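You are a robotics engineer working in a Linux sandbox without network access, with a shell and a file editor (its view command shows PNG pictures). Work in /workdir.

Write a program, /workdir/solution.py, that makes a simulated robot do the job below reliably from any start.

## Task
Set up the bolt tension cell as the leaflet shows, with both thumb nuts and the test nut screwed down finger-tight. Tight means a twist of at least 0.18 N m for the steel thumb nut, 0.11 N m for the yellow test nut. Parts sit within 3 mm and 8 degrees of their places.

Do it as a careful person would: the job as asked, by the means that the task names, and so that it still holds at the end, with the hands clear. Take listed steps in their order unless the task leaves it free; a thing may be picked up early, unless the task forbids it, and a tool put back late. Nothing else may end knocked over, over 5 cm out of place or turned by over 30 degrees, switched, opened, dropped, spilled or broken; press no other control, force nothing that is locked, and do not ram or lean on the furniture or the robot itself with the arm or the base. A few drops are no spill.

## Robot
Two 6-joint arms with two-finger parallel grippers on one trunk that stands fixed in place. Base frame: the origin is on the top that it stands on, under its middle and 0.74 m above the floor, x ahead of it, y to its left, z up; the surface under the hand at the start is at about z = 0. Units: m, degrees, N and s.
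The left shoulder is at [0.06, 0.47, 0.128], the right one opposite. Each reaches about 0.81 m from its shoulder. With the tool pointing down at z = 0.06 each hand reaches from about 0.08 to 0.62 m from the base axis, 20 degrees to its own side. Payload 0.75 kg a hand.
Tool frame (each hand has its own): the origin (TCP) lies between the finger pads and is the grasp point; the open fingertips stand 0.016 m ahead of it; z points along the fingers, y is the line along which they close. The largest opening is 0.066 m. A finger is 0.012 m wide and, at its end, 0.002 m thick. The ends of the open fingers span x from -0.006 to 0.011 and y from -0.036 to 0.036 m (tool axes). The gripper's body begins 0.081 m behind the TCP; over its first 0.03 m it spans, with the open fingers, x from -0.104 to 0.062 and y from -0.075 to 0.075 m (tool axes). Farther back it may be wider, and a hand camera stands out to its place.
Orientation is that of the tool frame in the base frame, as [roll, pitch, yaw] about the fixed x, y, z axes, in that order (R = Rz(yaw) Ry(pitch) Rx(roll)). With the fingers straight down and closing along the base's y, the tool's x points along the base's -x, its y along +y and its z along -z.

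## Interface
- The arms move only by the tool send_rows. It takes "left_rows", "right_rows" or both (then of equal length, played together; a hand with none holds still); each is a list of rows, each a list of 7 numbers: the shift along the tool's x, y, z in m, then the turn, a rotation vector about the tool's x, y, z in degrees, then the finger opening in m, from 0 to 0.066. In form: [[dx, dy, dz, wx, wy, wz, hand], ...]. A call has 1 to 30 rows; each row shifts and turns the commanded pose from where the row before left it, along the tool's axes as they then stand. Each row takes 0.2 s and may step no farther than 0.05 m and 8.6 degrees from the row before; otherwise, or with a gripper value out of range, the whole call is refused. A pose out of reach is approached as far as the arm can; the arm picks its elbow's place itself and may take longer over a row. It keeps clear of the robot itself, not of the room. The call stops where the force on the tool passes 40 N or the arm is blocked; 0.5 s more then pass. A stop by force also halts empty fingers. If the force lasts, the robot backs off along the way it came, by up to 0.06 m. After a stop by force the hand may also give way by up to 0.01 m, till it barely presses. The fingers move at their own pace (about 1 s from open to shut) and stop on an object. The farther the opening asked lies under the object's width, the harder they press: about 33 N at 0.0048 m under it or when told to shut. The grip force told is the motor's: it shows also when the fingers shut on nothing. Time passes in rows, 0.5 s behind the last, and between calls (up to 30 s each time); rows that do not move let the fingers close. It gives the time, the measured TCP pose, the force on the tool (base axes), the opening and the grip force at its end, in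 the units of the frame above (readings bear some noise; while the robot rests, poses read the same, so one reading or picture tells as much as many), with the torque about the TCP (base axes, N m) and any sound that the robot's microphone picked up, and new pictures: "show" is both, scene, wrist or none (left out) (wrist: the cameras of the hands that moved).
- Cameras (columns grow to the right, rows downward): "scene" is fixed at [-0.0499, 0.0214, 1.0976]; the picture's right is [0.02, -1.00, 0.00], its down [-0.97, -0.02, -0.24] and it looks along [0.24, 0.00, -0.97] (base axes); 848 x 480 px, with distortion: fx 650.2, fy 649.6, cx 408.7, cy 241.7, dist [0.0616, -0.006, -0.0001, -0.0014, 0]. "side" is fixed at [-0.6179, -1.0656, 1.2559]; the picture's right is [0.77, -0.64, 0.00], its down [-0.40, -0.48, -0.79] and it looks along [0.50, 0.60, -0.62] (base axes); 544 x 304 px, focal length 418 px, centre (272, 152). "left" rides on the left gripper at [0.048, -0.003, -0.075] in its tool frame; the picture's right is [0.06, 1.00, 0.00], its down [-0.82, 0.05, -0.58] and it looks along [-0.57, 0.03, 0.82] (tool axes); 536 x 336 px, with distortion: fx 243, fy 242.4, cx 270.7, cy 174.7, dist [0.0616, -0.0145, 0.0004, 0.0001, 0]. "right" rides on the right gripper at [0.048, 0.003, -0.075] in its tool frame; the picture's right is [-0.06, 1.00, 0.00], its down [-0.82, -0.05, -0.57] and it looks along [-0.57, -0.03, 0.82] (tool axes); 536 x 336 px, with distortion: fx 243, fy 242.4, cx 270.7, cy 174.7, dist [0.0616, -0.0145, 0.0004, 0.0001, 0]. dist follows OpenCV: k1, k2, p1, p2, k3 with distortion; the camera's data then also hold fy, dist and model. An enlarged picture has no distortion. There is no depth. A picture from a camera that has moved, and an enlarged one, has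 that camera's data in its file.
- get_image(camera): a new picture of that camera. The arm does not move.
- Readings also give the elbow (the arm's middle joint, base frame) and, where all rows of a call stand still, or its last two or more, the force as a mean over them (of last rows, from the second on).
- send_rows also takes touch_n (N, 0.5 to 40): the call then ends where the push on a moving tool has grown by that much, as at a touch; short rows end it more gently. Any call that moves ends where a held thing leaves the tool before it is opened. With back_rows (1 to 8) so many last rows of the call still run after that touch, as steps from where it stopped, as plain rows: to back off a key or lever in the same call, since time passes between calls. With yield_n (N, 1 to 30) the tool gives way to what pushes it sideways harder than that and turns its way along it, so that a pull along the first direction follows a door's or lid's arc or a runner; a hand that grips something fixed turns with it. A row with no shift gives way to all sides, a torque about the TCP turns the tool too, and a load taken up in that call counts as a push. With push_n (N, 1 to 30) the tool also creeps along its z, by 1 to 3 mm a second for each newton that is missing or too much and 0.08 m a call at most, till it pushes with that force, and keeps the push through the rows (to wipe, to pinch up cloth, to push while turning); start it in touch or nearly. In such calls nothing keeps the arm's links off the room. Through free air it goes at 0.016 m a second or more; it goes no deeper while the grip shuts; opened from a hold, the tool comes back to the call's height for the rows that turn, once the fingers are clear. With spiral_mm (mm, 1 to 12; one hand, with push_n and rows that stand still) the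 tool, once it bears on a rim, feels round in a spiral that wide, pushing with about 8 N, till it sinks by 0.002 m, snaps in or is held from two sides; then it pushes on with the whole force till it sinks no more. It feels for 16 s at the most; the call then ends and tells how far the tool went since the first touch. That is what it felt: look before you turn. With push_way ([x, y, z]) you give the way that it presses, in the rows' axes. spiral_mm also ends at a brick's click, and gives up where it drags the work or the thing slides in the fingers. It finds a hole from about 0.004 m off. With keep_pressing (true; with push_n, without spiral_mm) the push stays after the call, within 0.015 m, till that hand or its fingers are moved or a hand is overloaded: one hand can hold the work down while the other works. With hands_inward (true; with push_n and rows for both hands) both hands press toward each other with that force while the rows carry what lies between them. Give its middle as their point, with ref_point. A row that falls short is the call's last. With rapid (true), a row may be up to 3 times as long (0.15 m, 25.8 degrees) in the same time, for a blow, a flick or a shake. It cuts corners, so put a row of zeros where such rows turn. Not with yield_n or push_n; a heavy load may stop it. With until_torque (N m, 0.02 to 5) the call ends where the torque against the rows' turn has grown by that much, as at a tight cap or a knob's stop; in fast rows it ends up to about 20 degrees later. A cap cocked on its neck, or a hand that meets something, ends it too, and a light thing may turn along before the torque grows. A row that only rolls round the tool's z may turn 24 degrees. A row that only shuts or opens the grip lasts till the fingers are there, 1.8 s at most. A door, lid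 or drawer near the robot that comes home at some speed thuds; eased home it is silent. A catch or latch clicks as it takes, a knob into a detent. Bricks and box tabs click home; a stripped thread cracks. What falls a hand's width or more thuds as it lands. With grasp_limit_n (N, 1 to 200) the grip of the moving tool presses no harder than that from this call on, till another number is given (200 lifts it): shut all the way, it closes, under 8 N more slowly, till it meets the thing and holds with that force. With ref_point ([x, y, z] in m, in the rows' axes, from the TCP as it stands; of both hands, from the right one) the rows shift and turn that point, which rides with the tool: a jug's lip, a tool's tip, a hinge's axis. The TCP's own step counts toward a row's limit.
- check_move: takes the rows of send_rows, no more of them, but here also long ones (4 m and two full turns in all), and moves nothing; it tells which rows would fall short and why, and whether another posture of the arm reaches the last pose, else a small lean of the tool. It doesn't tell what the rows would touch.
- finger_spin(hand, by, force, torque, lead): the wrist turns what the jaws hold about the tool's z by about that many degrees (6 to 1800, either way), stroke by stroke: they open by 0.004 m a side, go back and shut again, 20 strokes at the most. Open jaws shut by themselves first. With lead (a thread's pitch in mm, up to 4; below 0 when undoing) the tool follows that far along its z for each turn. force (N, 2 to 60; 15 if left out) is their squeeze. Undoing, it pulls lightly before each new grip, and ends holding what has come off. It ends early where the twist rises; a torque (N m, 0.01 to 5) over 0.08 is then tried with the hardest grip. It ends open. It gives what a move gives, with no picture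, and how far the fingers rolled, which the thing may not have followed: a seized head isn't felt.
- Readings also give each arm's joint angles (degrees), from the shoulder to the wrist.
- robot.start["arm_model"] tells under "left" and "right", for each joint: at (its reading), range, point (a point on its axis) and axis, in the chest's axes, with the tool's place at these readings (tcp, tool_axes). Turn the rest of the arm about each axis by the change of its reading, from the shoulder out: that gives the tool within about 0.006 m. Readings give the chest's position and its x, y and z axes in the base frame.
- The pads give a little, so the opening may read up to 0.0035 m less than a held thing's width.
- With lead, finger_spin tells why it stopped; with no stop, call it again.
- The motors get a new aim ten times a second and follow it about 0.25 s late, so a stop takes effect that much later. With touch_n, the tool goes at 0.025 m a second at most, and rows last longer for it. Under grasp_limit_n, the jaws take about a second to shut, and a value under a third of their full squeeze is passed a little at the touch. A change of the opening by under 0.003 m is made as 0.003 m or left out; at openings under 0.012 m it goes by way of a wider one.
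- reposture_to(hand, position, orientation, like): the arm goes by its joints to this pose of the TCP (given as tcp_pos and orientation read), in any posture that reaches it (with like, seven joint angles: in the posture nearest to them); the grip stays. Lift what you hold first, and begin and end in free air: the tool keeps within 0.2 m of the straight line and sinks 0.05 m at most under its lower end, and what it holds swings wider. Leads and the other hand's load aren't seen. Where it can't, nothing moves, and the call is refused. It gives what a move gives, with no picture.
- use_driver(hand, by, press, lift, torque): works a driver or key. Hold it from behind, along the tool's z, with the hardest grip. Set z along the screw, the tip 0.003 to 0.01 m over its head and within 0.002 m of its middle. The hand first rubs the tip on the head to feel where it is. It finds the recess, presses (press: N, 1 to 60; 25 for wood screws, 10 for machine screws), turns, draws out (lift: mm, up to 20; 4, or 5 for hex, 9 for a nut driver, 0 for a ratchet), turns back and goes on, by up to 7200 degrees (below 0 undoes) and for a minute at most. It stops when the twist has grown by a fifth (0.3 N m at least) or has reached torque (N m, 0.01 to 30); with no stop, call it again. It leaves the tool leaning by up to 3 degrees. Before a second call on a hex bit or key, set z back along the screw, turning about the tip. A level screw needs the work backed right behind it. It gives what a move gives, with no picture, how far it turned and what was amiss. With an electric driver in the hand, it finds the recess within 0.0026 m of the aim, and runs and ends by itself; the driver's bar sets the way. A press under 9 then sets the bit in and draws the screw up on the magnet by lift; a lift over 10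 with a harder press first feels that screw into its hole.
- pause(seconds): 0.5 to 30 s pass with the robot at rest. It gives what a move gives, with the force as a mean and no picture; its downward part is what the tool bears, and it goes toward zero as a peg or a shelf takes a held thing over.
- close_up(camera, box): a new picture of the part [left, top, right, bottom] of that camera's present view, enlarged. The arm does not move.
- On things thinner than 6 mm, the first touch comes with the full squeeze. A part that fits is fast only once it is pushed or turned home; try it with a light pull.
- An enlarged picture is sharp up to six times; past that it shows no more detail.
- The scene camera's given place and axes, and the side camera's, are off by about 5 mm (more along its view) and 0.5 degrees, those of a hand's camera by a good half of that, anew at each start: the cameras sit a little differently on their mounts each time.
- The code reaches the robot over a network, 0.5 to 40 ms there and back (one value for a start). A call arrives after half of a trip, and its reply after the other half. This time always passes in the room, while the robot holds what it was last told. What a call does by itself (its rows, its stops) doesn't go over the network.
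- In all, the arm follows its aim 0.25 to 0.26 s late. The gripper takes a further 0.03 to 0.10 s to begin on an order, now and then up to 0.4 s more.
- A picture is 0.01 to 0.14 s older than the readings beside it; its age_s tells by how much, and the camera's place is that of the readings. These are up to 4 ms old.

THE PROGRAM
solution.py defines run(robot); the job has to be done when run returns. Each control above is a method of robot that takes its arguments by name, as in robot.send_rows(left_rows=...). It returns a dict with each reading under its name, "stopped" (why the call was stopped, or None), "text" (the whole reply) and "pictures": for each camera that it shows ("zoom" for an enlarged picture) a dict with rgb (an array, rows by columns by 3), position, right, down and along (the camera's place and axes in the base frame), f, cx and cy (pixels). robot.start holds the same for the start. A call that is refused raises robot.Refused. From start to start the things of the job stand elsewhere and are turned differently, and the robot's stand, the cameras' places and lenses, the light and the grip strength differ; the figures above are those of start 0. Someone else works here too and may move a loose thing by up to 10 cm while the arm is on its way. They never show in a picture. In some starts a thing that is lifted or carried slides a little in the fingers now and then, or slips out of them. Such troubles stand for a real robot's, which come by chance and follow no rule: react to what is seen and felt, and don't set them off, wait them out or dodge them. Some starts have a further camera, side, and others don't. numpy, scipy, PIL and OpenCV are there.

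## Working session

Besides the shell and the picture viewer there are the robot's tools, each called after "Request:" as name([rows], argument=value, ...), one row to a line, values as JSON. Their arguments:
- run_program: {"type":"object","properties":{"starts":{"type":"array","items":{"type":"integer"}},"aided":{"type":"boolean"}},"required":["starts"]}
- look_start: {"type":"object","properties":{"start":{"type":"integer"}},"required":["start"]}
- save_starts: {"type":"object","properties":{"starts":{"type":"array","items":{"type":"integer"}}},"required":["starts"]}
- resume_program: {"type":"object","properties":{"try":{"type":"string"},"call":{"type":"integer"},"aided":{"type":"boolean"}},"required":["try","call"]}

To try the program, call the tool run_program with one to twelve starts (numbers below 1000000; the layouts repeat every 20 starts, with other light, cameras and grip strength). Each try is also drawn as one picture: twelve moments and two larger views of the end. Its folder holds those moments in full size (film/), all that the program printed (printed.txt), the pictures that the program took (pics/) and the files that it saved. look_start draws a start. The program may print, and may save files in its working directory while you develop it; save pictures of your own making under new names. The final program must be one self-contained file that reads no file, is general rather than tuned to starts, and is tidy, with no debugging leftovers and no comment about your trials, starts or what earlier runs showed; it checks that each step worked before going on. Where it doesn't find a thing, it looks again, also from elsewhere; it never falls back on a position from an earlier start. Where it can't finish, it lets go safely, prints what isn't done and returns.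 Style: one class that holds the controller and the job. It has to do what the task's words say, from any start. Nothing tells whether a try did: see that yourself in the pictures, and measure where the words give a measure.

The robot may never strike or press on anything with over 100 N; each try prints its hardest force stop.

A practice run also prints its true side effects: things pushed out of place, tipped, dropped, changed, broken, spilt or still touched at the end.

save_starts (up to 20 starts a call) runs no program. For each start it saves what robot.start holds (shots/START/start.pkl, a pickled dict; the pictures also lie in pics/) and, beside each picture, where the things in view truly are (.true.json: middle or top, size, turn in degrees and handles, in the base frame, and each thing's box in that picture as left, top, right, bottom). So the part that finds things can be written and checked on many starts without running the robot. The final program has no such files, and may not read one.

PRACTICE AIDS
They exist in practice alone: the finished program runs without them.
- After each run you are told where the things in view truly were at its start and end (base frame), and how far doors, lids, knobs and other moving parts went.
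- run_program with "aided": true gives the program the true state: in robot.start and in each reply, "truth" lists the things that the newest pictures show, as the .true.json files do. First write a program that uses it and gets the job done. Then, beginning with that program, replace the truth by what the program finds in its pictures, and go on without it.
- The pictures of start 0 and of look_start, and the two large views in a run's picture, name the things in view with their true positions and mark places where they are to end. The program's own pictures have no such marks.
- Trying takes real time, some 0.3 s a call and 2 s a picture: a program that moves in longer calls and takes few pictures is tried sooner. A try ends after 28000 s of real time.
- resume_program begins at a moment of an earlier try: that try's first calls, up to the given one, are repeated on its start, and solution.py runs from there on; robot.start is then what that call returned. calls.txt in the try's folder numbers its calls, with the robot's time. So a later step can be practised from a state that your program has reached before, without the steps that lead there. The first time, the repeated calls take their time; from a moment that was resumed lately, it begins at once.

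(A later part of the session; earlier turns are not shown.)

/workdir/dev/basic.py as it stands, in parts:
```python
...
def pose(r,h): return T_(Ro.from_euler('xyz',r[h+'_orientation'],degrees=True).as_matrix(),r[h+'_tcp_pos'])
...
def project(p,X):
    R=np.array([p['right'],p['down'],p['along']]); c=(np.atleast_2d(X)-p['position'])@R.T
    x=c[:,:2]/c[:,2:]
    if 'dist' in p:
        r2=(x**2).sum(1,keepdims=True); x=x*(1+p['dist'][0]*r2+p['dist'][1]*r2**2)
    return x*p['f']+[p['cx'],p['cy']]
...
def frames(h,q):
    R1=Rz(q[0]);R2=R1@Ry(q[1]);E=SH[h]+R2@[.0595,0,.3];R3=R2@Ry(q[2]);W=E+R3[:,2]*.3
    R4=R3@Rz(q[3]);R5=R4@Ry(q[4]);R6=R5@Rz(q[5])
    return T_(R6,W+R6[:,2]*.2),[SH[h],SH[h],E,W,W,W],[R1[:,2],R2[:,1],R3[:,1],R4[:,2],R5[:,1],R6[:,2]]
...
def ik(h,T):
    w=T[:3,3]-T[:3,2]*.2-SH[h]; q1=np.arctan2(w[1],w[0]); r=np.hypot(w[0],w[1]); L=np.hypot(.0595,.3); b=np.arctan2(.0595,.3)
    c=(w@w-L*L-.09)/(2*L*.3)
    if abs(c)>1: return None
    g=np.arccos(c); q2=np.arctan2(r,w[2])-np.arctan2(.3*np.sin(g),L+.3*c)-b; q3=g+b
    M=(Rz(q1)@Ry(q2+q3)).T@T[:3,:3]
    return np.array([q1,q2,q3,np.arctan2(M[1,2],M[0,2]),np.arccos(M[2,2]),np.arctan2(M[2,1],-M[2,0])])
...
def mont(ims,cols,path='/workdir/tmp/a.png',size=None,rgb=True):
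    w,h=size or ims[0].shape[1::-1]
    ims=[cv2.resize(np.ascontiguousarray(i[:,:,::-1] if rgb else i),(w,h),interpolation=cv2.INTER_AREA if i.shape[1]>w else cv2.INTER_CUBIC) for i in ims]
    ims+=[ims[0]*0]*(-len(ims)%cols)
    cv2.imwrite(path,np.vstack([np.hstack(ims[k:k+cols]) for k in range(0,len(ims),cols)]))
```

View /workdir/tmp/a.png

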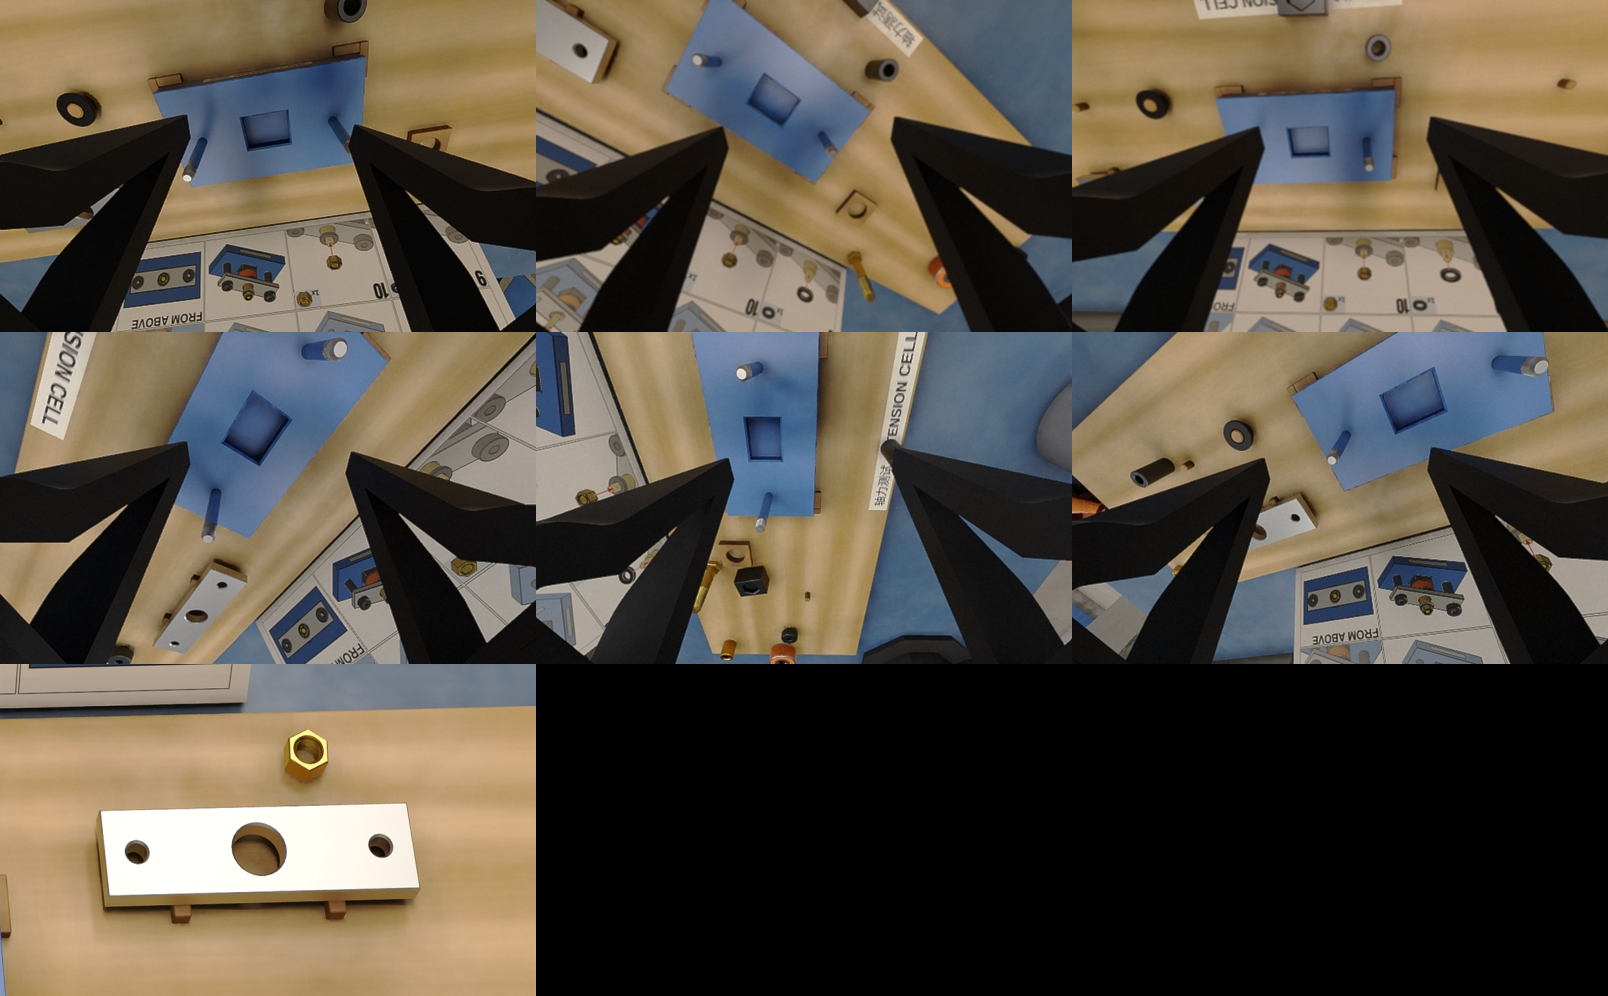

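```bash
cd /workdir; cat > src/core.py <<'EOF'
from types import SimpleNamespace as Record

import cv2
import numpy as np
from scipy.spatial.transform import Rotation

DEG = np.pi / 180
X, Y, Z = np.eye(3)


# ------------------------------------------------------------------ poses

def turn(vector):
    return cv2.Rodrigues(np.asarray(vector, float))[0]


def turn_vector(R):
    return Rotation.from_matrix(R).as_rotvec()


def frame(R=None, p=(0, 0, 0)):
    T = np.eye(4)
    T[:3, :3] = np.eye(3) if R is None else R
    T[:3, 3] = p
    return T


def shift(x=0.0, y=0.0, z=0.0):
    return frame(p=(x, y, z))


def spin(axis, degrees):
    return frame(turn(axis * degrees * DEG))


def inverse(T):
    return frame(T[:3, :3].T, -T[:3, :3].T @ T[:3, 3])


def apply(T, points):
    return np.asarray(points, float) @ T[:3, :3].T + T[:3, 3]


def nudge(twist, pivot):
    """The motion that shifts by twist[:3] and turns by twist[3:] about the pivot."""
    R = turn(twist[3:])
    return frame(R, pivot + twist[:3] - R @ pivot)


def difference(A, B):
    """The twist, about B's origin, that takes B to A."""
    return np.r_[A[:3, 3] - B[:3, 3], turn_vector(A[:3, :3] @ B[:3, :3].T)]


def unit(v):
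    return v / np.linalg.norm(v, axis=-1, keepdims=True)


def spread(x=0.0, y=0.0, z=0.0, rx=0.0, ry=0.0, rz=0.0, axes=None):
    """Columns of the twists by which a pose may be off (mm and degrees)."""
    sizes = np.array([x, y, z, rx * DEG, ry * DEG, rz * DEG])
    L = np.diag(sizes)[:, sizes > 0]
    return L if axes is None else np.kron(np.eye(2), axes[:3, :3]) @ L


# ------------------------------------------------------------------ shapes

def shape(*pieces):
    """Joins pieces: edges to be seen in pictures and solids that hide them."""
    return Record(**{k: [e for p in pieces for e in p.get(k, [])]
                     for k in ('lines', 'circles', 'walls', 'solids')})


def circles(*rings, at=(0, 0)):
    return {'circles': [(np.array([*at, z]), r) for r, z in rings]}


def wall(r, z0, z1, at=(0, 0)):
    return {'walls': [(np.array(at, float), r, z0, z1)]}


def rectangle(a, b):
    return np.array([[a, b], [-a, b], [-a, -b], [a, -b]]) / 2


def hexagon(across):
    angles = (np.arange(6) * 60 + 30) * DEG
    return across / np.sqrt(3) * np.c_[np.cos(angles), np.sin(angles)]


def loop(polygon, *heights):
    return {'lines': [(np.r_[a, z], np.r_[b, z]) for z in heights
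                      for a, b in zip(polygon, np.roll(polygon, -1, 0))]}


def posts(polygon, z0, z1):
    return {'lines': [(np.r_[a, z0], np.r_[a, z1]) for a in polygon]}


def solid(z0, z1, outer, *holes):
    """A slab between two heights; outlines are convex polygons or (radius, x, y)."""
    return {'solids': [(z0, z1, outer, holes)]}


def crossing(outline, origin, rays, t0, t1, grow):
    """Clips the ray intervals to an outline that is grown by a margin."""
    o, d = origin[:, :2], rays[:, :2]
    if isinstance(outline, tuple):
        o = o - outline[1:]
        a = (d * d).sum(1) + 1e-12
        middle = -(o * d).sum(1) / a
        half = np.sqrt(np.maximum(middle ** 2 - ((o * o).sum(1) - (outline[0] + grow) ** 2) / a, 0))
        return np.maximum(t0, middle - half), np.minimum(t1, middle + half)
    normals = unit((np.roll(outline, -1, 0) - outline) @ [[0, -1], [1, 0]])
    rate = d @ normals.T + 1e-12
    t = ((outline * normals).sum(1) + grow - o @ normals.T) / rate
    return (np.maximum(t0, np.where(rate < 0, t, -np.inf).max(1)),
            np.minimum(t1, np.where(rate > 0, t, np.inf).min(1)))


def hidden(body, points, eye, margin=0.12):
    """Which points a body hides from the eye."""
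    back = inverse(body.T)
    origin = apply(back, points)
    rays = apply(back, eye) - origin
    length = np.linalg.norm(rays, axis=1)
    rays /= length[:, None]
    inside = np.zeros(len(points))
    for z0, z1, outer, holes in body.shape.solids:
        ends = (np.array([[z0 + margin], [z1 - margin]]) - origin[:, 2]) / (rays[:, 2] + 1e-12)
        t0, t1 = crossing(outer, origin, rays, np.maximum(ends.min(0), 0), np.minimum(ends.max(0), length), -margin)
        inside += np.maximum(t1 - t0, 0)
        for hole in holes:
            h0, h1 = crossing(hole, origin, rays, t0, t1, margin)
            inside -= np.maximum(h1 - h0, 0)
    return inside > 0.02


def outline_points(body, view, spacing):
    """Points and tangents, in the body's frame, along its edges about `spacing` pixels apart."""
    eye = apply(inverse(body.T), view.T[:3, 3])
    lines = list(body.shape.lines)
    for at, r, z0, z1 in body.shape.walls:
        way = eye[:2] - at
        far = np.linalg.norm(way)
        if far > 1.2 * r:
            for side in (-1, 1):
                angle = np.arctan2(way[1], way[0]) + side * np.arccos(r / far)
                foot = at + r * np.array([np.cos(angle), np.sin(angle)])
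                lines.append((np.r_[foot, z0], np.r_[foot, z1]))
    points, tangents = [], []
    for a, b in lines:
        way = unit(b - a)
        nearest = a + way * np.clip((eye - a) @ way, 0, np.linalg.norm(b - a)) - eye
        seen = np.linalg.norm(np.cross(b - a, unit(nearest))) * view.f / np.linalg.norm(nearest)
        n = int(np.clip(seen / spacing, 1, 300))
        points.append(a + (np.arange(n)[:, None] + 0.5) / n * (b - a))
        tangents.append(np.tile(way, (n, 1)))
    for centre, r in body.shape.circles:
        n = int(np.clip(6 * r * view.f / np.linalg.norm(centre - eye) / spacing, 10, 160))
        angles = np.arange(n) * 2 * np.pi / n
        points.append(centre + r * np.c_[np.cos(angles), np.sin(angles), np.zeros(n)])
        tangents.append(np.c_[-np.sin(angles), np.cos(angles), np.zeros(n)])
    groups = np.repeat(np.arange(len(points)), [len(p) for p in points])
    return np.vstack(points), np.vstack(tangents), groups


# ------------------------------------------------------------------ pictures

def make_view(picture):
    """A picture without distortion, with its camera's given pose in mm."""
    axes = np.array([picture['right'], picture['down'], picture['along']], float).T
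    u, _, vt = np.linalg.svd(axes)
    rgb = np.ascontiguousarray(picture['rgb'])
    centre = np.array([picture['cx'], picture['cy']], float) - 0.5
    if picture.get('dist') is not None:
        K = np.array([[picture['f'], 0, centre[0]], [0, picture.get('fy', picture['f']), centre[1]], [0, 0, 1]])
        square = K.copy()
        square[1, 1] = picture['f']
        rgb = cv2.undistort(rgb, K, np.asarray(picture['dist'], float), None, square)
    return Record(rgb=rgb, f=float(picture['f']), centre=centre, size=np.array(rgb.shape[1::-1]),
                  T=frame(u @ vt, 1000 * np.asarray(picture['position'], float)), mask=None, cache={})


def project(view, points):
    local = apply(inverse(view.T), points)
    return local[..., :2] / np.maximum(local[..., 2:], 1e-3) * view.f + view.centre


def back_project(view, pixels, height):
    """Where the rays through these pixels meet a level plane."""
    pixels = np.asarray(pixels, float)
    rays = np.concatenate([(pixels - view.centre) / view.f, np.ones_like(pixels[..., :1])], -1) @ view.T[:3, :3].T
    return view.T[:3, 3] + rays * (height - view.T[2, 3]) / rays[..., 2:]


def smoothed(view, sigma):
    if sigma not in view.cache:
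        tone = 16 * np.sqrt(view.rgb.astype(np.float32) + 6)
        view.cache[sigma] = cv2.GaussianBlur(tone, (0, 0), sigma)
    return view.cache[sigma]


def edge_field(view, sigma):
    """Per pixel, the edge direction as a doubled angle, near length 1 on clear edges."""
    if ('field', sigma) not in view.cache:
        image = smoothed(view, sigma)
        gx, gy = (cv2.Sobel(image, cv2.CV_32F, dx, 1 - dx, ksize=1) / 2 for dx in (1, 0))
        xx, yy, xy = (gx * gx).sum(2), (gy * gy).sum(2), (gx * gy).sum(2)
        floor = max((5.0 / sigma) ** 2, 6 * np.median((xx + yy)[::4, ::4]))
        view.cache['field', sigma] = np.dstack([xx - yy, 2 * xy]) / (xx + yy + floor)[..., None]
    return view.cache['field', sigma]


def lookup(image, pixels):
    pixels = np.asarray(pixels, np.float32)
    return cv2.remap(image, pixels[..., 0], pixels[..., 1], cv2.INTER_LINEAR, borderMode=cv2.BORDER_REPLICATE)


def visible_edges(view, body, others=(), spacing=3.0, border=3):
    """The points of a body's edges that the view shows, with their pixels and image normals."""
    local, tangents, groups = outline_points(body, view, spacing)
    points = apply(body.T, local)
    pixels = project(view, points)
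    along = project(view, points + 0.05 * tangents @ body.T[:3, :3].T) - pixels
    depth = (points - view.T[:3, 3]) @ view.T[:3, 2]
    keep = (depth > 20) & (pixels > border).all(1) & (pixels < view.size - 1 - border).all(1)
    keep &= np.linalg.norm(along, axis=1) * depth > 0.005 * view.f
    if view.mask is not None and keep.any():
        keep[keep] = ~view.mask(points[keep], pixels[keep], view.T)
    for other in [body] + [o for o in others if o is not body]:
        if keep.any():
            keep[keep] = ~hidden(other, points[keep], view.T[:3, 3])
    return Record(body=body, view=view, local=local[keep], pixels=pixels[keep], groups=groups[keep],
                  normals=unit(along[keep] @ [[0, 1], [-1, 0]]))


def doubled(normals):
    return np.c_[normals[:, 0] ** 2 - normals[:, 1] ** 2, 2 * normals[:, 0] * normals[:, 1]]


def support(edges, sigma=1.0):
    """Per edge point, how clearly the picture has an edge of that direction there (up to 1)."""
    if not len(edges.pixels):
        return np.zeros(0)
    return (lookup(edge_field(edges.view, sigma), edges.pixels[None])[0] * doubled(edges.normals)).sum(1)


def best_shifts(view, pixels, normals, reach, sigma, count=1):
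    """The image shifts, within reach, at which edge points find the most support: (score, shift)."""
    field = edge_field(view, sigma)
    reach = int(reach)
    low = np.floor(pixels.min(0)).astype(int) - 1
    size = np.ceil(pixels.max(0)).astype(int) + 2 - low
    template = np.zeros((size[1], size[0], 2), np.float32)
    column, row = (np.rint(pixels).astype(int) - low).T
    np.add.at(template, (row, column), doubled(normals) / len(pixels))
    corner = np.float32([[1, 0, reach - low[0]], [0, 1, reach - low[1]]])
    patch = cv2.warpAffine(field, corner, tuple(int(s) for s in size + 2 * reach), flags=cv2.INTER_NEAREST)
    scores = cv2.matchTemplate(patch, template, cv2.TM_CCORR)
    found = []
    for _ in range(count):
        _, score, _, at = cv2.minMaxLoc(scores)
        found.append((score, np.array(at, float) - reach))
        cv2.circle(scores, at, int(3 * sigma + 1), -1, -1)
    return found


def edge_candidates(edges, reach, sigma):
    """Along each normal, the offsets and strengths of the picture's edges."""
    step = max(0.5, sigma / 2)
    offsets = np.arange(-np.ceil(reach / step) - 2, np.ceil(reach / step) + 3) * step
    pixels = edges.pixels[:, None] + offsets[:, None] * edges.normals[:, None]
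    side = edges.normals[:, None] @ [[0, 1], [-1, 0]] * sigma
    image = smoothed(edges.view, sigma)
    before, middle, after = (lookup(image, pixels + k * side) for k in (-1, 0, 1))
    profile = (before + middle + after) / 3
    across = np.linalg.norm(profile[:, 2:] - profile[:, :-2], axis=2) / (2 * step)
    lengthwise = np.linalg.norm(after - before, axis=2)[:, 2:-2] / (2 * sigma)
    a, b, c = across[:, :-2], across[:, 1:-1], across[:, 2:]
    places = offsets[2:-2] + step * np.clip(0.5 * (a - c) / np.minimum(a - 2 * b + c, -1e-6), -0.5, 0.5)
    clear = np.maximum(b - 1.5 * lengthwise, 0) * sigma
    strength = np.where((b >= a) & (b > c), clear ** 2 / (clear ** 2 + 16) * (1 + clear / 20), 0)
    best = np.argsort(-strength, axis=1)[:, :5]
    return np.take_along_axis(places, best, 1), np.take_along_axis(strength, best, 1)


def fit(views, bodies, camera=None, windows=(6, 3, 1.5, 0.8), others=(), spacing=3.0):
    """Fits poses to the pictures' edges, from wide search windows (pixels) to narrow ones.

    Bodies with a `free` spread move, and so does the views' one camera if `camera` has one;
    each is drawn towards its `prior` pose. Returns the covariance of each one's twist.
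    """
    movers = [b for b in [camera] + list(bodies) if b is not None and b.free is not None]
    starts = np.cumsum([0] + [m.free.shape[1] for m in movers])
    spans = {id(m): slice(a, b) for m, a, b in zip(movers, starts, starts[1:])}
    mounts = [inverse(camera.T) @ v.T for v in views] if camera else None
    information = np.eye(starts[-1])
    for window in windows:
        sigma = 0.8 if window < 2 else 1.2 if window < 5 else 2.0
        found = [visible_edges(v, b, [*bodies, *others], spacing) for v in views for b in bodies]
        found = [e for e in found if len(e.pixels)]
        for e in found:
            e.places, e.strength = edge_candidates(e, 2.5 * window, sigma)
            e.share = 1 / np.sqrt(1 + np.bincount(e.groups)[e.groups] / 12)
        for width in window * np.array([1.0, 0.8, 0.65, 0.5]):
            information = np.eye(starts[-1])
            pull = np.concatenate([np.linalg.pinv(m.free) @ difference(m.prior, m.T) for m in movers])
            for e in found:
                points = apply(e.body.T, e.local)
                local = apply(inverse(e.view.T), points)
                flat = local[:, :2] / local[:, 2:]
                moved = ((flat * e.view.f + e.view.centre - e.pixels) * e.normals).sum(1)
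                misses = e.places - moved[:, None]
                belief = e.strength * np.exp(-0.5 * (misses / width) ** 2)
                total = belief.sum(1)
                miss = (belief * misses).sum(1) / (total + 1e-9)
                weight = e.share * total / (total + 0.2) / (width + 0.3) ** 2
                slope = np.c_[e.normals, -(e.normals * flat).sum(1)] * e.view.f / local[:, 2:] @ e.view.T[:3, :3].T
                J = np.zeros((len(points), starts[-1]))
                for mover, sign in ((e.body, 1), (camera, -1)):
                    if id(mover) in spans:
                        J[:, spans[id(mover)]] = sign * np.c_[slope, np.cross(points - mover.T[:3, 3], slope)] @ mover.free
                information += J.T @ (J * weight[:, None])
                pull += J.T @ (weight * miss)
            step = np.linalg.solve(information, pull)
            for m in movers:
                m.T = nudge(m.free @ step[spans[id(m)]], m.T[:3, 3]) @ m.T
            if camera:
                for view, mount in zip(views, mounts):
                    view.T = camera.T @ mount
    covariance = np.linalg.inv(information)
    for m in movers:
        m.covariance = m.free @ covariance[spans[id(m)], spans[id(m)]] @ m.free.T


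def body_of(form, T, free=None, prior=None):
    return Record(shape=form, T=T.copy(), free=free, prior=T.copy() if prior is None else prior.copy())


def agreement(views, bodies, others=()):
    """The mean support of the bodies' edges and the number of points it rests on."""
    values = np.concatenate([support(visible_edges(v, b, [*bodies, *others])) for v in views for b in bodies])
    return (float(values.mean()) if len(values) else 0.0), len(values)
EOF
cat > src/shapes.py <<'EOF'
from core import *

# Every part has its origin in its middle and its z along its bore or shank.


def tube(outer, bore, height, bevel, bore_bevel):
    h = height / 2
    return shape(circles(*[(r, s * z) for s in (-1, 1) for r, z in
                           ((outer - bevel, h), (outer, h - bevel), (bore + bore_bevel, h), (bore, h - bore_bevel))]),
                 wall(outer, bevel - h, h - bevel),
                 solid(-h, h, (outer - bevel, 0, 0), (bore + bore_bevel, 0, 0)),
                 solid(max(bevel, bore_bevel) - h, h - max(bevel, bore_bevel), (outer, 0, 0), (bore, 0, 0)))


def join(form, *pieces):
    return shape(vars(form), *pieces)


BOARD_TOP, BASE_TOP, STUD_TOP, STUD = 12.0, 32.0, 89.0, 55.0
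SHAPES = {
    'board': shape(loop(rectangle(800, 260), 12), solid(0, 12, rectangle(800, 260))),
    'base': shape(loop(rectangle(160, 90), BASE_TOP), loop(rectangle(39, 31), BASE_TOP),
                  solid(12, BASE_TOP, rectangle(160, 90), rectangle(37, 29)),
                  *[p for x in (-STUD, STUD) for p in (
                      circles((3, STUD_TOP), at=(x, 0)), wall(4, BASE_TOP, STUD_TOP - 1, at=(x, 0)),
                      solid(BASE_TOP, STUD_TOP - 1, (4, x, 0)))]),
    'holder': shape(loop(rectangle(36, 28), -12, 12), posts(rectangle(36, 28), -12, 12), loop(hexagon(21), 12), loop(hexagon(19), 6),
                    solid(-12, 6, rectangle(36, 28)), solid(6, 12, rectangle(36, 28), hexagon(19)),),
    'bolt': shape(loop(hexagon(18), -33.75, -26.25), posts(hexagon(18), -33.75, -26.25), solid(-33.75, -26.25, hexagon(18)),
                  circles((4.2, 33.75), (6, 31.75), (6, -26.25)), wall(6, -26.25, 31.75), solid(-26.25, 31.75, (6, 0, 0))),
    'ring': join(tube(21.5, 6.5, 22, 1.0, 0.8), circles((12.5, 11), (19, 11))),
    'sleeve': tube(9, 4.5, 37, 0.6, 0.8),
    'plate': shape(loop(rectangle(140, 40), -5, 5), posts(rectangle(140, 40), -5, 5),
                   circles((12.5, 5), (12, -5)), *[circles((5.5, 5), (4.8, -5), at=(x, 0)) for x in (-STUD, STUD)],
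                   solid(-5, 5, rectangle(140, 40), (12, 0, 0), (4.8, STUD, 0), (4.8, -STUD, 0))),
    'thumb nut': shape(circles((12.7, 7.5), (12.7, -7.5), (4.5, 7.5), (4.5, -7.5)), wall(12.8, -7.5, 7.5), solid(-7.5, 7.5, (12.7, 0, 0), (4.5, 0, 0))),
    'bush': tube(11, 6.5, 24, 0.6, 0.8),
    'washer': tube(13.5, 6.5, 4, 0.5, 0.6),
    'test nut': shape(loop(hexagon(18), -5.4, 5.4), posts(hexagon(18), -5.4, 5.4), circles((7, 5.4), (7, -5.4)), solid(-5.4, 5.4, hexagon(18), (7, 0, 0))),
}
EOF
cat > dev/dv.py <<'EOF'
from core import *
from shapes import *
import basic as B, pickle
from basic import mont
np.set_printoptions(precision=2,suppress=True,linewidth=200)
NAMES={'bolt head holder':'holder','yellow test bolt':'bolt','load cell ring':'ring','cell spacer sleeve':'sleeve','bearing plate':'plate','brass bolt bush':'bush','hardened washer':'washer','steel thumb nut':'thumb nut','yellow test nut':'test nut','tension cell base':'base','tension cell work board':'board'}
def true_bodies(tr):
    out=[]
    for t in tr:
        if t['name'] not in NAMES: continue
        n=NAMES[t['name']]; p=np.array(t['centre'])*1000
        if n in('base','board'): p[2]=0
        elif not t['tilt'] and p[2]>14: p[2]={'bolt':45.75,'sleeve':30.5,'thumb nut':19.5,'test nut':17.4}.get(n,p[2])
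        b=body_of(SHAPES[n],frame(turn(Z*t['yaw']*DEG),p)); b.name=n; out.append(b)
    return out
def draw(view,bodies,others=(),k=1,crop=None,col=(0,255,0),spacing=3):
    im=view.rgb; o=np.zeros(2)
    if crop is not None:
        c,r=crop; o=np.rint(np.array(c)-r).astype(int)
        im=cv2.warpAffine(im,np.float32([[1,0,-o[0]],[0,1,-o[1]]]),(int(2*r),int(2*r)))
    im=cv2.resize(im,None,fx=k,fy=k,interpolation=cv2.INTER_CUBIC)
    for b in bodies:
        e=visible_edges(view,b,[*bodies,*others],spacing)
        for p,s in zip(e.pixels,support(e)):
            q=np.rint((p-o+0.5)*k-0.5).astype(int)
            if 0<=q[0]<im.shape[1] and 0<=q[1]<im.shape[0]: im[q[1],q[0]]=col if s>0.3 else (255,0,0)
    return im
EOF
cat > tmp/a.py <<'EOF'
from dv import *
import time
L=pickle.load(open(f'runs/006_start3/log.pkl','rb'))
bs=true_bodies(L[0]['reply']['truth'])
sc=[e for e in L if e.get('cam')=='scene']
V=[make_view(list(e['reply']['pictures'].values())[0]) for e in sc]
cam=body_of(None,V[0].T,spread(6,6,10,.6,.6,.6))
t=time.time()
for b in bs:
    if b.name not in('base','board'): b.free=spread(.3,.3,0,0,0,.3)
fit(V[:1],bs,cam,(8,6,4,2,1))
for v in V: v.T=V[0].T
fit(V,bs,cam,(6,4,3,2,1.5,1))
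print(time.time()-t,difference(cam.T,cam.prior)*[1,1,1,57,57,57])
ims=[]
for v,e,b in zip(V[1:],sc[1:],[b for b in bs if b.name not in('base','board')]):
    print(b.name,difference(b.T,b.prior)*[1,1,1,57,57,57],agreement([v],[b]))
    ims.append(draw(v,bs,k=2.5,crop=(project(v,b.T[:3,3]),80)))
mont(ims,4)
EOF
./py tmp/a.py
```

```text
2.2676377296447754 [-8.26  9.25 -0.2  -0.49 -0.96 -0.55]
holder [-0.73  0.48  0.    0.    0.    0.41] (0.8589857513087252, 385)
bolt [0.06 0.4  0.   0.   0.   0.04] (0.6888361224715351, 259)
ring [0.45 0.58 0.   0.   0.   0.  ] (0.6946319969094789, 708)
sleeve [-0.58  0.43  0.    0.    0.    0.  ] (0.9371983138334709, 269)
sleeve [-0.75 -0.36  0.    0.    0.   -0.  ] (0.9214448124333412, 272)
plate [ 0.2  -0.46  0.    0.    0.   -0.  ] (0.8341675570854293, 825)
bush [-0.12  0.52  0.    0.    0.   -0.  ] (0.8145784395124795, 320)
washer [ 0.06 -0.28  0.    0.    0.   -0.  ] (0.7999562955617222, 360)
thumb nut [-0.04  0.6   0.    0.    0.    0.  ] (0.7931436879817293, 186)
thumb nut [-0.35 -0.51  0.    0.    0.    0.  ] (0.8513706052826383, 185)
test nut [ 0.47 -0.62  0.    0.    0.   -0.19] (0.7029876922761759, 177)
```

View /workdir/tmp/a.png

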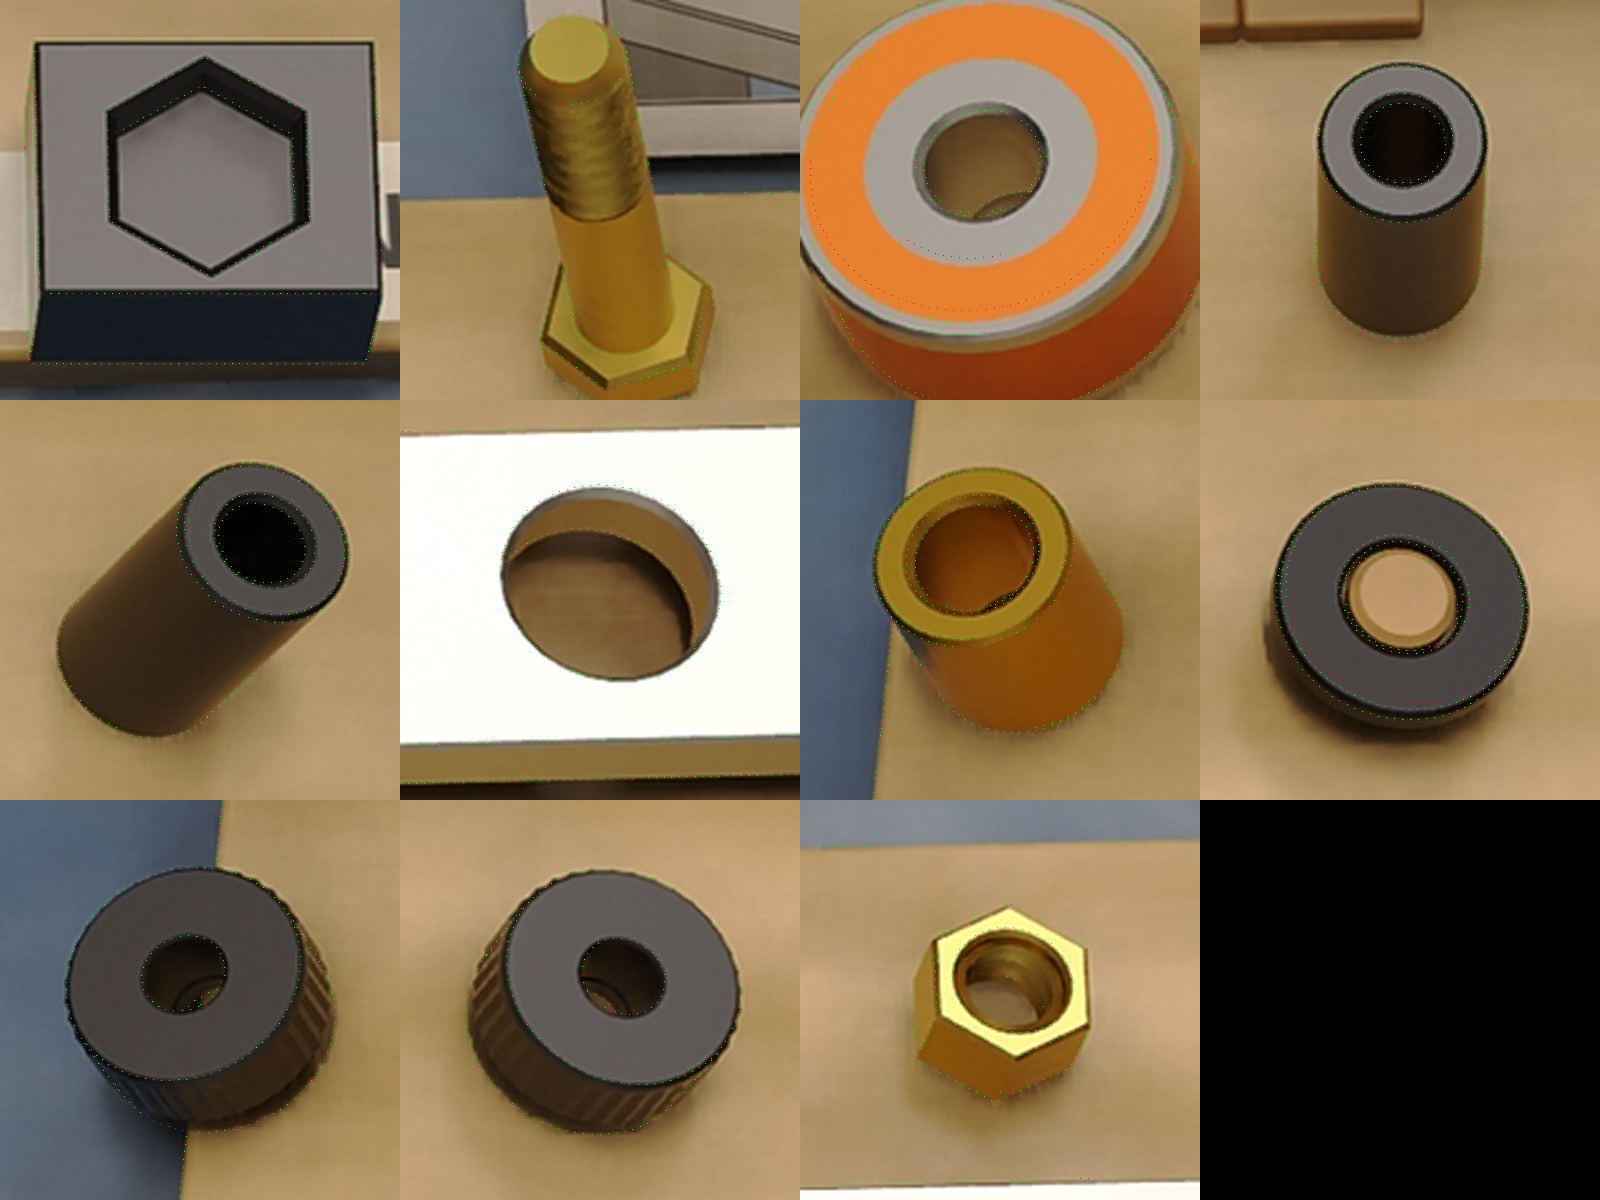

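```bash
cd /workdir; cat > dev/calfit.py <<'EOF'
from dv import *
import sys,time
def scene_bodies(L):
    bs=true_bodies(L[0]['reply']['truth'])
    sc=[e for e in L if e.get('cam')=='scene']
    V=[make_view(list(e['reply']['pictures'].values())[0]) for e in sc]
    cam=body_of(None,V[0].T,spread(6,6,10,.6,.6,.6))
    for b in bs:
        if b.name not in('base','board','plate','washer'): b.free=spread(.3,.3,0,0,0,.3)
    fit(V[:1],bs,cam,(8,6,4,2,1))
    for v in V: v.T=V[0].T
    fit(V,bs,cam,(6,4,3,2,1.5,1))
    for b in bs: b.free=None
    return bs
def locate(v,bs,T0,sp,reach,rolls):
    best=None
    for roll in rolls:
        v.T=T0@spin(Z,roll)
        es=[visible_edges(v,b,bs,4) for b in bs]
        px=np.vstack([e.pixels for e in es]); nn=np.vstack([e.normals for e in es])
        for sc,s in best_shifts(v,px,nn,reach,2.0,2):
            v.T=T0@spin(Z,roll)@frame(turn(np.array([s[1],-s[0],0])/v.f))
            cam=body_of(None,v.T,sp,T0)
            fit([v],bs,cam,(8,5,3),spacing=6)
            a=agreement([v],bs)[0]
            if best is None or a>best[0]: best=(a,cam)
    cam=best[1]; v.T=cam.T
    fit([v],bs,cam,(3,2,1.2,.8))
    return cam,agreement([v],bs)
if __name__=='__main__':
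  for run in sys.argv[1:]:
    L=pickle.load(open(f'runs/{run}/log.pkl','rb'))
    bs=scene_bodies(L); out=[]
    for h in('left','right'):
        idx=[i for i,e in enumerate(L) if e['tag']=='cal' and e['cam']==h]
        V=[make_view(L[i]['reply']['pictures']['zoom']) for i in idx]
        m=np.percentile([v.rgb.max(2) for v in V],85,axis=0)<75
        m=cv2.dilate(m.astype(np.uint8),np.ones((7,7)))>0
        corr=np.eye(4)
        for n,(i,v) in enumerate(zip(idx,V)):
            v.mask=lambda P,px,T:m[px[:,1].astype(int),px[:,0].astype(int)]
            G=v.T.copy()
            cam,a=locate(v,bs,G,spread(10,10,10,4,4,4),40,(-4,0,4))
            out.append(dict(h=h,i=i,G=G,T=cam.T,cov=cam.covariance,a=a,P=B.pose(L[i-1]['reply'],h),cmd=L[i-1]['cmd']))
            if n%4==0: print(run,h,n,difference(cam.T,G)*[1,1,1,57.3,57.3,57.3],np.sqrt(np.diag(cam.covariance))*[1,1,1,57,57,57],np.round(a,2),flush=True)
    pickle.dump(out,open(f'tmp/cal_{run}.pkl','wb'))
EOF
time (./py dev/calfit.py 006_start3 006_start12 > tmp/o1 & ./py dev/calfit.py 006_start17 006_start23 > tmp/o2; wait); cat tmp/o1
```

```text
006_start3 left 0 [-5.14 -5.41 -1.74  1.84 -3.02  0.15] [0.29 0.21 0.18 0.05 0.06 0.03] [  0.83 753.  ]
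006_start3 left 4 [-4.36 -4.13 -7.7   1.63 -3.06 -0.16] [0.18 0.18 0.21 0.05 0.08 0.04] [  0.82 486.  ]
006_start3 left 8 [-4.18 -4.18 -7.66  1.89 -2.6  -0.08] [0.24 0.13 0.13 0.03 0.06 0.02] [  0.84 609.  ]
006_start3 left 12 [-5.56 -4.19 -8.47  1.67 -3.01  0.12] [0.24 0.24 0.2  0.06 0.08 0.03] [  0.82 422.  ]
006_start3 left 16 [-3.26 -4.59 -6.27  1.59 -2.67  0.17] [0.16 0.16 0.14 0.04 0.05 0.03] [  0.83 620.  ]
006_start3 left 20 [-4.44 -3.42 -4.46  1.32 -2.85  0.11] [0.18 0.12 0.14 0.03 0.05 0.03] [  0.82 848.  ]
006_start3 left 24 [-2.67 -1.83 -4.44  3.01 -1.62 -0.9 ] [0.75 0.53 0.21 0.13 0.2  0.05] [  0.89 487.  ]
006_start3 left 28 [-2.4  -4.39  0.18  2.06 -2.84 -0.81] [0.47 0.34 0.15 0.08 0.1  0.05] [  0.84 386.  ]
006_start3 left 32 [-2.32 -2.08 -3.97  2.48 -2.14 -1.04] [0.33 0.24 0.1  0.05 0.08 0.02] [  0.82 492.  ]
006_start3 left 36 [ 0.42  1.06 -2.34  1.54 -2.3  -0.8 ] [0.79 1.18 0.61 0.24 0.18 0.12] [  0.87 413.  ]
006_start3 left 40 [-3.03 -1.66 -3.69  3.06 -1.67 -1.15] [0.49 0.75 0.23 0.23 0.15 0.05] [  0.88 531.  ]
006_start3 right 0 [-6.51  4.53 -3.69  2.22 -0.68 -2.96] [0.36 0.33 0.17 0.07 0.09 0.03] [  0.87 599.  ]
006_start3 right 4 [-8.07  7.55 -3.7   2.46 -0.39 -2.73] [0.3  0.15 0.22 0.03 0.07 0.02] [  0.79 866.  ]
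006_start3 right 8 [-6.93  3.39 -5.98  2.61 -0.89 -2.1 ] [0.32 0.25 0.18 0.06 0.07 0.03] [  0.83 599.  ]
006_start3 right 12 [-6.45  3.73 -5.96  2.33 -1.15 -2.33] [0.24 0.21 0.11 0.05 0.06 0.02] [  0.86 578.  ]
006_start3 right 16 [-7.33  6.03 -3.72  2.3  -0.54 -2.91] [0.22 0.12 0.15 0.03 0.05 0.03] [  0.74 846.  ]
006_start3 right 20 [-5.73  5.27 -2.97  2.3  -0.61 -2.6 ] [0.3  0.22 0.22 0.05 0.08 0.03] [  0.82 591.  ]
006_start3 right 24 [-5.05  1.47 -5.34  0.34 -2.2  -3.3 ] [0.68 0.63 0.52 0.14 0.16 0.06] [  0.83 339.  ]
006_start3 right 28 [-5.84  3.66 -4.87  1.54 -1.92 -3.1 ] [0.32 0.27 0.17 0.05 0.08 0.04] [  0.79 647.  ]
006_start3 right 32 [-7.35  7.04 -4.4   2.19 -0.69 -2.87] [0.3  0.38 0.25 0.06 0.07 0.04] [  0.82 788.  ]
006_start3 right 36 [-4.62  3.12 -5.32  1.17 -2.31 -2.83] [0.98 0.74 0.35 0.17 0.23 0.1 ] [  0.83 247.  ]
006_start3 right 40 [-6.36  5.02 -5.29  0.74 -1.75 -3.34] [0.26 0.27 0.11 0.06 0.06 0.03] [  0.84 685.  ]
006_start12 left 0 [-3.6  -2.37  2.22  0.54 -1.51 -0.63] [0.26 0.21 0.12 0.04 0.07 0.02] [  0.83 580.  ]
006_start12 left 4 [-2.31 -4.06  4.15  0.59 -1.21 -0.78] [0.29 0.23 0.18 0.06 0.06 0.04] [  0.84 627.  ]
006_start12 left 8 [-1.12 -0.92  2.32  0.07 -0.87 -0.71] [0.2  0.14 0.16 0.03 0.07 0.03] [  0.83 592.  ]
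006_start12 left 12 [-3.33 -2.05  2.36  0.38 -1.35 -0.44] [0.34 0.19 0.18 0.03 0.08 0.02] [  0.84 580.  ]
006_start12 left 16 [-3.1  -3.74  3.5   0.36 -1.38 -0.83] [0.28 0.2  0.2  0.05 0.07 0.03] [  0.85 728.  ]
006_start12 left 20 [-2.68  0.29  1.08  0.65 -1.18 -0.95] [0.25 0.22 0.1  0.04 0.06 0.02] [  0.85 549.  ]
006_start12 left 24 [ 0.43  1.39  3.91  0.84 -0.88 -1.36] [0.35 0.33 0.28 0.08 0.09 0.04] [  0.83 725.  ]
006_start12 left 28 [-0.41 -0.21  2.16  0.99 -1.15 -1.31] [0.39 0.44 0.28 0.08 0.09 0.04] [  0.85 634.  ]
006_start12 left 32 [-1.69 -0.96  1.98  0.66 -1.33 -0.95] [0.31 0.24 0.17 0.06 0.08 0.03] [  0.85 419.  ]
006_start12 left 36 [-0.86 -1.32  1.74  0.91 -1.13 -1.09] [0.34 0.16 0.12 0.04 0.1  0.02] [  0.86 496.  ]
006_start12 left 40 [ 1.59 -0.77  5.01  1.01 -0.74 -1.2 ] [0.4  0.34 0.32 0.06 0.1  0.04] [  0.81 628.  ]
006_start12 right 0 [ 4.41 -4.28  0.3  -0.82  1.89  0.63] [0.34 0.18 0.28 0.04 0.08 0.02] [  0.79 869.  ]
006_start12 right 4 [ 1.12 -6.38 -0.7  -0.74  1.48  0.77] [0.41 0.28 0.26 0.06 0.11 0.04] [  0.88 530.  ]
006_start12 right 8 [ 4.15 -5.48  0.85 -0.59  2.74  0.58] [0.18 0.15 0.1  0.04 0.06 0.03] [  0.86 597.  ]
006_start12 right 12 [ 2.18 -6.68  0.88 -0.05  1.81  1.07] [0.18 0.17 0.11 0.04 0.06 0.03] [  0.86 563.  ]
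006_start12 right 16 [ 1.11 -5.56 -0.21 -0.68  1.92  0.39] [0.26 0.18 0.14 0.04 0.07 0.02] [  0.84 676.  ]
006_start12 right 20 [ 5.18 -4.03  0.45 -0.43  1.98  0.57] [0.16 0.12 0.13 0.03 0.04 0.03] [  0.8 736. ]
006_start12 right 24 [ 2.35 -1.52  0.17 -0.97  1.78 -0.04] [0.28 0.35 0.22 0.08 0.07 0.04] [  0.91 514.  ]
006_start12 right 28 [ 0.78 -6.05  2.2   0.07  2.07  0.77] [0.37 0.25 0.21 0.06 0.09 0.03] [  0.9 585. ]
006_start12 right 32 [ 0.78 -2.06  0.38 -0.02  1.65  0.19] [0.37 0.21 0.24 0.04 0.08 0.02] [  0.78 920.  ]
006_start12 right 36 [ 3.24 -3.06  1.22 -0.75  2.11  0.04] [0.28 0.31 0.16 0.07 0.07 0.03] [  0.87 597.  ]
006_start12 right 40 [-0.19 -0.94  1.47  0.6   1.31  0.2 ] [0.36 0.22 0.28 0.06 0.08 0.04] [  0.82 649.  ]
real	2m25.684s
user	4m46.351s
sys	0m2.112s
```

```bash
cd /workdir; ls tmp/*.pkl src dev
cat > dev/regress.py <<'EOF'
from dv import *
from scipy.optimize import least_squares
def load(run,h):
    D=[d for d in pickle.load(open(f'tmp/cal_006_start{run}.pkl','rb')) if d['h']==h and d['a'][0]>0.7]
    Ms=[]
    for d in D:
        P=d['P'].copy(); P[:3,3]*=1000; Ms.append(inverse(P)@d['G'])
    M=frame(Rotation.from_matrix([m[:3,:3] for m in Ms]).mean().as_matrix(),np.mean([m[:3,3] for m in Ms],0))
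    prev=None
    for d in D:
        P=d['G']@inverse(M); Pm=P.copy(); Pm[:3,3]/=1000
        d['q']=B.ik(h,Pm); d['tool']=P
        d['dir']=np.sign(d['q']-prev) if prev is not None else np.zeros(6); prev=d['q']
        d['e']=B.ik(h,d['cmd'])-d['q']
    return D,M
def design(d,h,M,parts):
    T,Pj,Aj=B.frames(h,d['q']); c=d['G'][:3,3]; Pj=np.array(Pj)*1000; Aj=np.array(Aj); tcp=T[:3,3]*1000
    J=np.array([np.r_[np.cross(a,c-p),a] for p,a in zip(Pj,Aj)]).T
    R=T[:3,:3]; cols={}
    def rotc(a,p): return np.r_[np.cross(a,c-p),a]
    cols['mount']=np.c_[np.kron(np.eye(2),R)]*[1,1,1,DEG,DEG,DEG]
    cols['off']=J*DEG
    lever=lambda j,p: np.cross(p-Pj[j],[0,0,-1.])@Aj[j]/300
    cols['sagW']=np.array([J[:,j]*lever(j,Pj[3]) for j in(1,2)]).T*DEG
    cols['sagE']=np.array([J[:,1]*lever(1,Pj[2])]).T*DEG
    cols['sagT']=np.array([J[:,j]*lever(j,tcp) for j in(3,4)]).T*DEG
    cols['dir']=J*d['dir']*DEG
    cols['e']=J*d['e']
    cols['base']=np.c_[np.eye(6)[:,:3],np.array([rotc(a,Pj[0]) for a in(X,Y)]).T*DEG]
    cols['gain']=J*(d['q']-np.radians([0,10,80,0,90,0]))*DEG
    cols['sin']=np.c_[J*np.sin(d['q']),J*np.cos(d['q'])]*DEG
    cols['sin2']=np.c_[J*np.sin(2*d['q']),J*np.cos(2*d['q'])]*DEG
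    cols['len']=np.array([np.r_[unit(Pj[2]-Pj[1]),0,0,0],np.r_[unit(Pj[3]-Pj[2]),0,0,0]]).T
    cols['tcp']=np.c_[np.eye(6)[:,:3],np.array([rotc(a,tcp) for a in(X,Y,Z)]).T*DEG]
    cols['tool']=np.array([rotc(a,tcp) for a in R.T]).T*DEG
    return np.hstack([cols[p] for p in parts])
def reg(run,h,parts,show=False,lam=5):
    D,M=load(run,h); A=[];b=[];W=[]
    for d in D:
        A.append(design(d,h,M,parts)); b.append(difference(d['T'],d['G']))
        W.append(np.linalg.inv(np.linalg.cholesky(d['cov']+np.diag([.15,.15,.15,.03*DEG,.03*DEG,.03*DEG])**2)))
    A,b,W=map(np.array,(A,b,W)); w=np.ones(len(A))
    for it in range(5):
        AA=((W@A)*w[:,None,None]).reshape(-1,A.shape[2]); bb=((W@b[...,None])[...,0]*w[:,None]).ravel()
        x=np.linalg.solve(AA.T@AA+np.eye(A.shape[2])/lam**2,AA.T@bb); r=b-A@x
        chi=np.linalg.norm((W@r[...,None])[...,0],axis=1); w=1/np.sqrt(1+(chi/np.median(chi)/2)**2)
    rt=np.array([ri[:3]+np.cross(ri[3:],d['tool'][:3,3]-d['G'][:3,3]) for ri,d in zip(r,D)])
    print(run,h,parts if show else '',len(D),'chi %.1f'%np.median(chi),'tcp',1.48*np.median(abs(rt),0),'rot',1.48*np.median(abs(r[:,3:]),0)/DEG)
    if show: print('    ',x)
    return D,r,x
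if __name__=='__main__':
  for parts in (['mount','off'],['mount','off','sagW','sagE','sagT'],['mount','off','sagW','sagE','sagT','dir'],['mount','off','sagW','sagE','sagT','e'],['mount','off','base','len','sagW','sagE','sagT'],['mount','off','sin'],['mount','off','sin','sin2','base','len','dir','tcp']):
    print(parts)
    for run,h in(('3','left'),('3','right'),('12','right'),('17','left')): reg(run,h,parts)
EOF
./py dev/regress.py
```

```text
tmp/cal_006_start12.pkl
tmp/cal_006_start17.pkl
tmp/cal_006_start23.pkl
tmp/cal_006_start3.pkl

dev:
__pycache__
basic.py
calfit.py
dv.py

src:
core.py
shapes.py
['mount', 'off']
3 left  44 chi 8.1 tcp [1.3  0.58 1.35] rot [0.22 0.54 0.1 ]
3 right  44 chi 13.7 tcp [1.85 1.67 1.25] rot [0.24 0.52 0.1 ]
12 right  44 chi 5.5 tcp [0.73 0.51 0.83] rot [0.12 0.31 0.08]
17 left  44 chi 7.4 tcp [0.9  0.64 0.75] rot [0.15 0.31 0.14]
['mount', 'off', 'sagW', 'sagE', 'sagT']
3 left  44 chi 6.7 tcp [0.9  0.39 0.98] rot [0.21 0.37 0.1 ]
3 right  44 chi 10.7 tcp [1.14 1.62 0.63] rot [0.31 0.27 0.09]
12 right  44 chi 5.3 tcp [0.67 0.36 0.78] rot [0.14 0.28 0.09]
17 left  44 chi 5.8 tcp [0.7  0.66 0.47] rot [0.16 0.25 0.14]
['mount', 'off', 'sagW', 'sagE', 'sagT', 'dir']
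3 left  44 chi 6.6 tcp [0.92 0.45 0.84] rot [0.2  0.35 0.1 ]
3 right  44 chi 9.9 tcp [0.95 1.49 0.64] rot [0.3  0.26 0.08]
12 right  44 chi 5.4 tcp [0.6  0.38 0.76] rot [0.13 0.28 0.08]
17 left  44 chi 5.7 tcp [0.63 0.67 0.47] rot [0.13 0.24 0.12]
['mount', 'off', 'sagW', 'sagE', 'sagT', 'e']
3 left  44 chi 6.5 tcp [0.84 0.45 0.91] rot [0.17 0.38 0.11]
3 right  44 chi 9.8 tcp [1.04 1.33 0.59] rot [0.28 0.27 0.08]
12 right  44 chi 4.9 tcp [0.69 0.38 0.76] rot [0.11 0.27 0.08]
17 left  44 chi 5.6 tcp [0.63 0.75 0.4 ] rot [0.16 0.25 0.11]
['mount', 'off', 'base', 'len', 'sagW', 'sagE', 'sagT']
3 left  44 chi 5.3 tcp [0.55 0.46 0.76] rot [0.18 0.24 0.1 ]
3 right  44 chi 4.2 tcp [0.5  0.46 0.53] rot [0.18 0.21 0.1 ]
12 right  44 chi 4.5 tcp [0.61 0.27 0.67] rot [0.1  0.21 0.06]
17 left  44 chi 3.8 tcp [0.44 0.33 0.38] rot [0.13 0.14 0.14]
['mount', 'off', 'sin']
3 left  44 chi 6.1 tcp [0.86 0.48 0.84] rot [0.22 0.36 0.13]
3 right  44 chi 9.7 tcp [1.17 1.41 0.58] rot [0.24 0.3  0.14]
12 right  44 chi 5.1 tcp [0.72 0.46 0.87] rot [0.14 0.29 0.06]
17 left  44 chi 5.1 tcp [0.6  0.74 0.42] rot [0.17 0.22 0.1 ]
['mount', 'off', 'sin', 'sin2', 'base', 'len', 'dir', 'tcp']
3 left  44 chi 4.6 tcp [0.54 0.38 0.64] rot [0.16 0.24 0.09]
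3 right  44 chi 4.2 tcp [0.44 0.52 0.54] rot [0.2  0.19 0.09]
12 right  44 chi 4.6 tcp [0.64 0.31 0.69] rot [0.11 0.21 0.05]
17 left  44 chi 3.2 tcp [0.39 0.37 0.4 ] rot [0.11 0.13 0.1 ]
```

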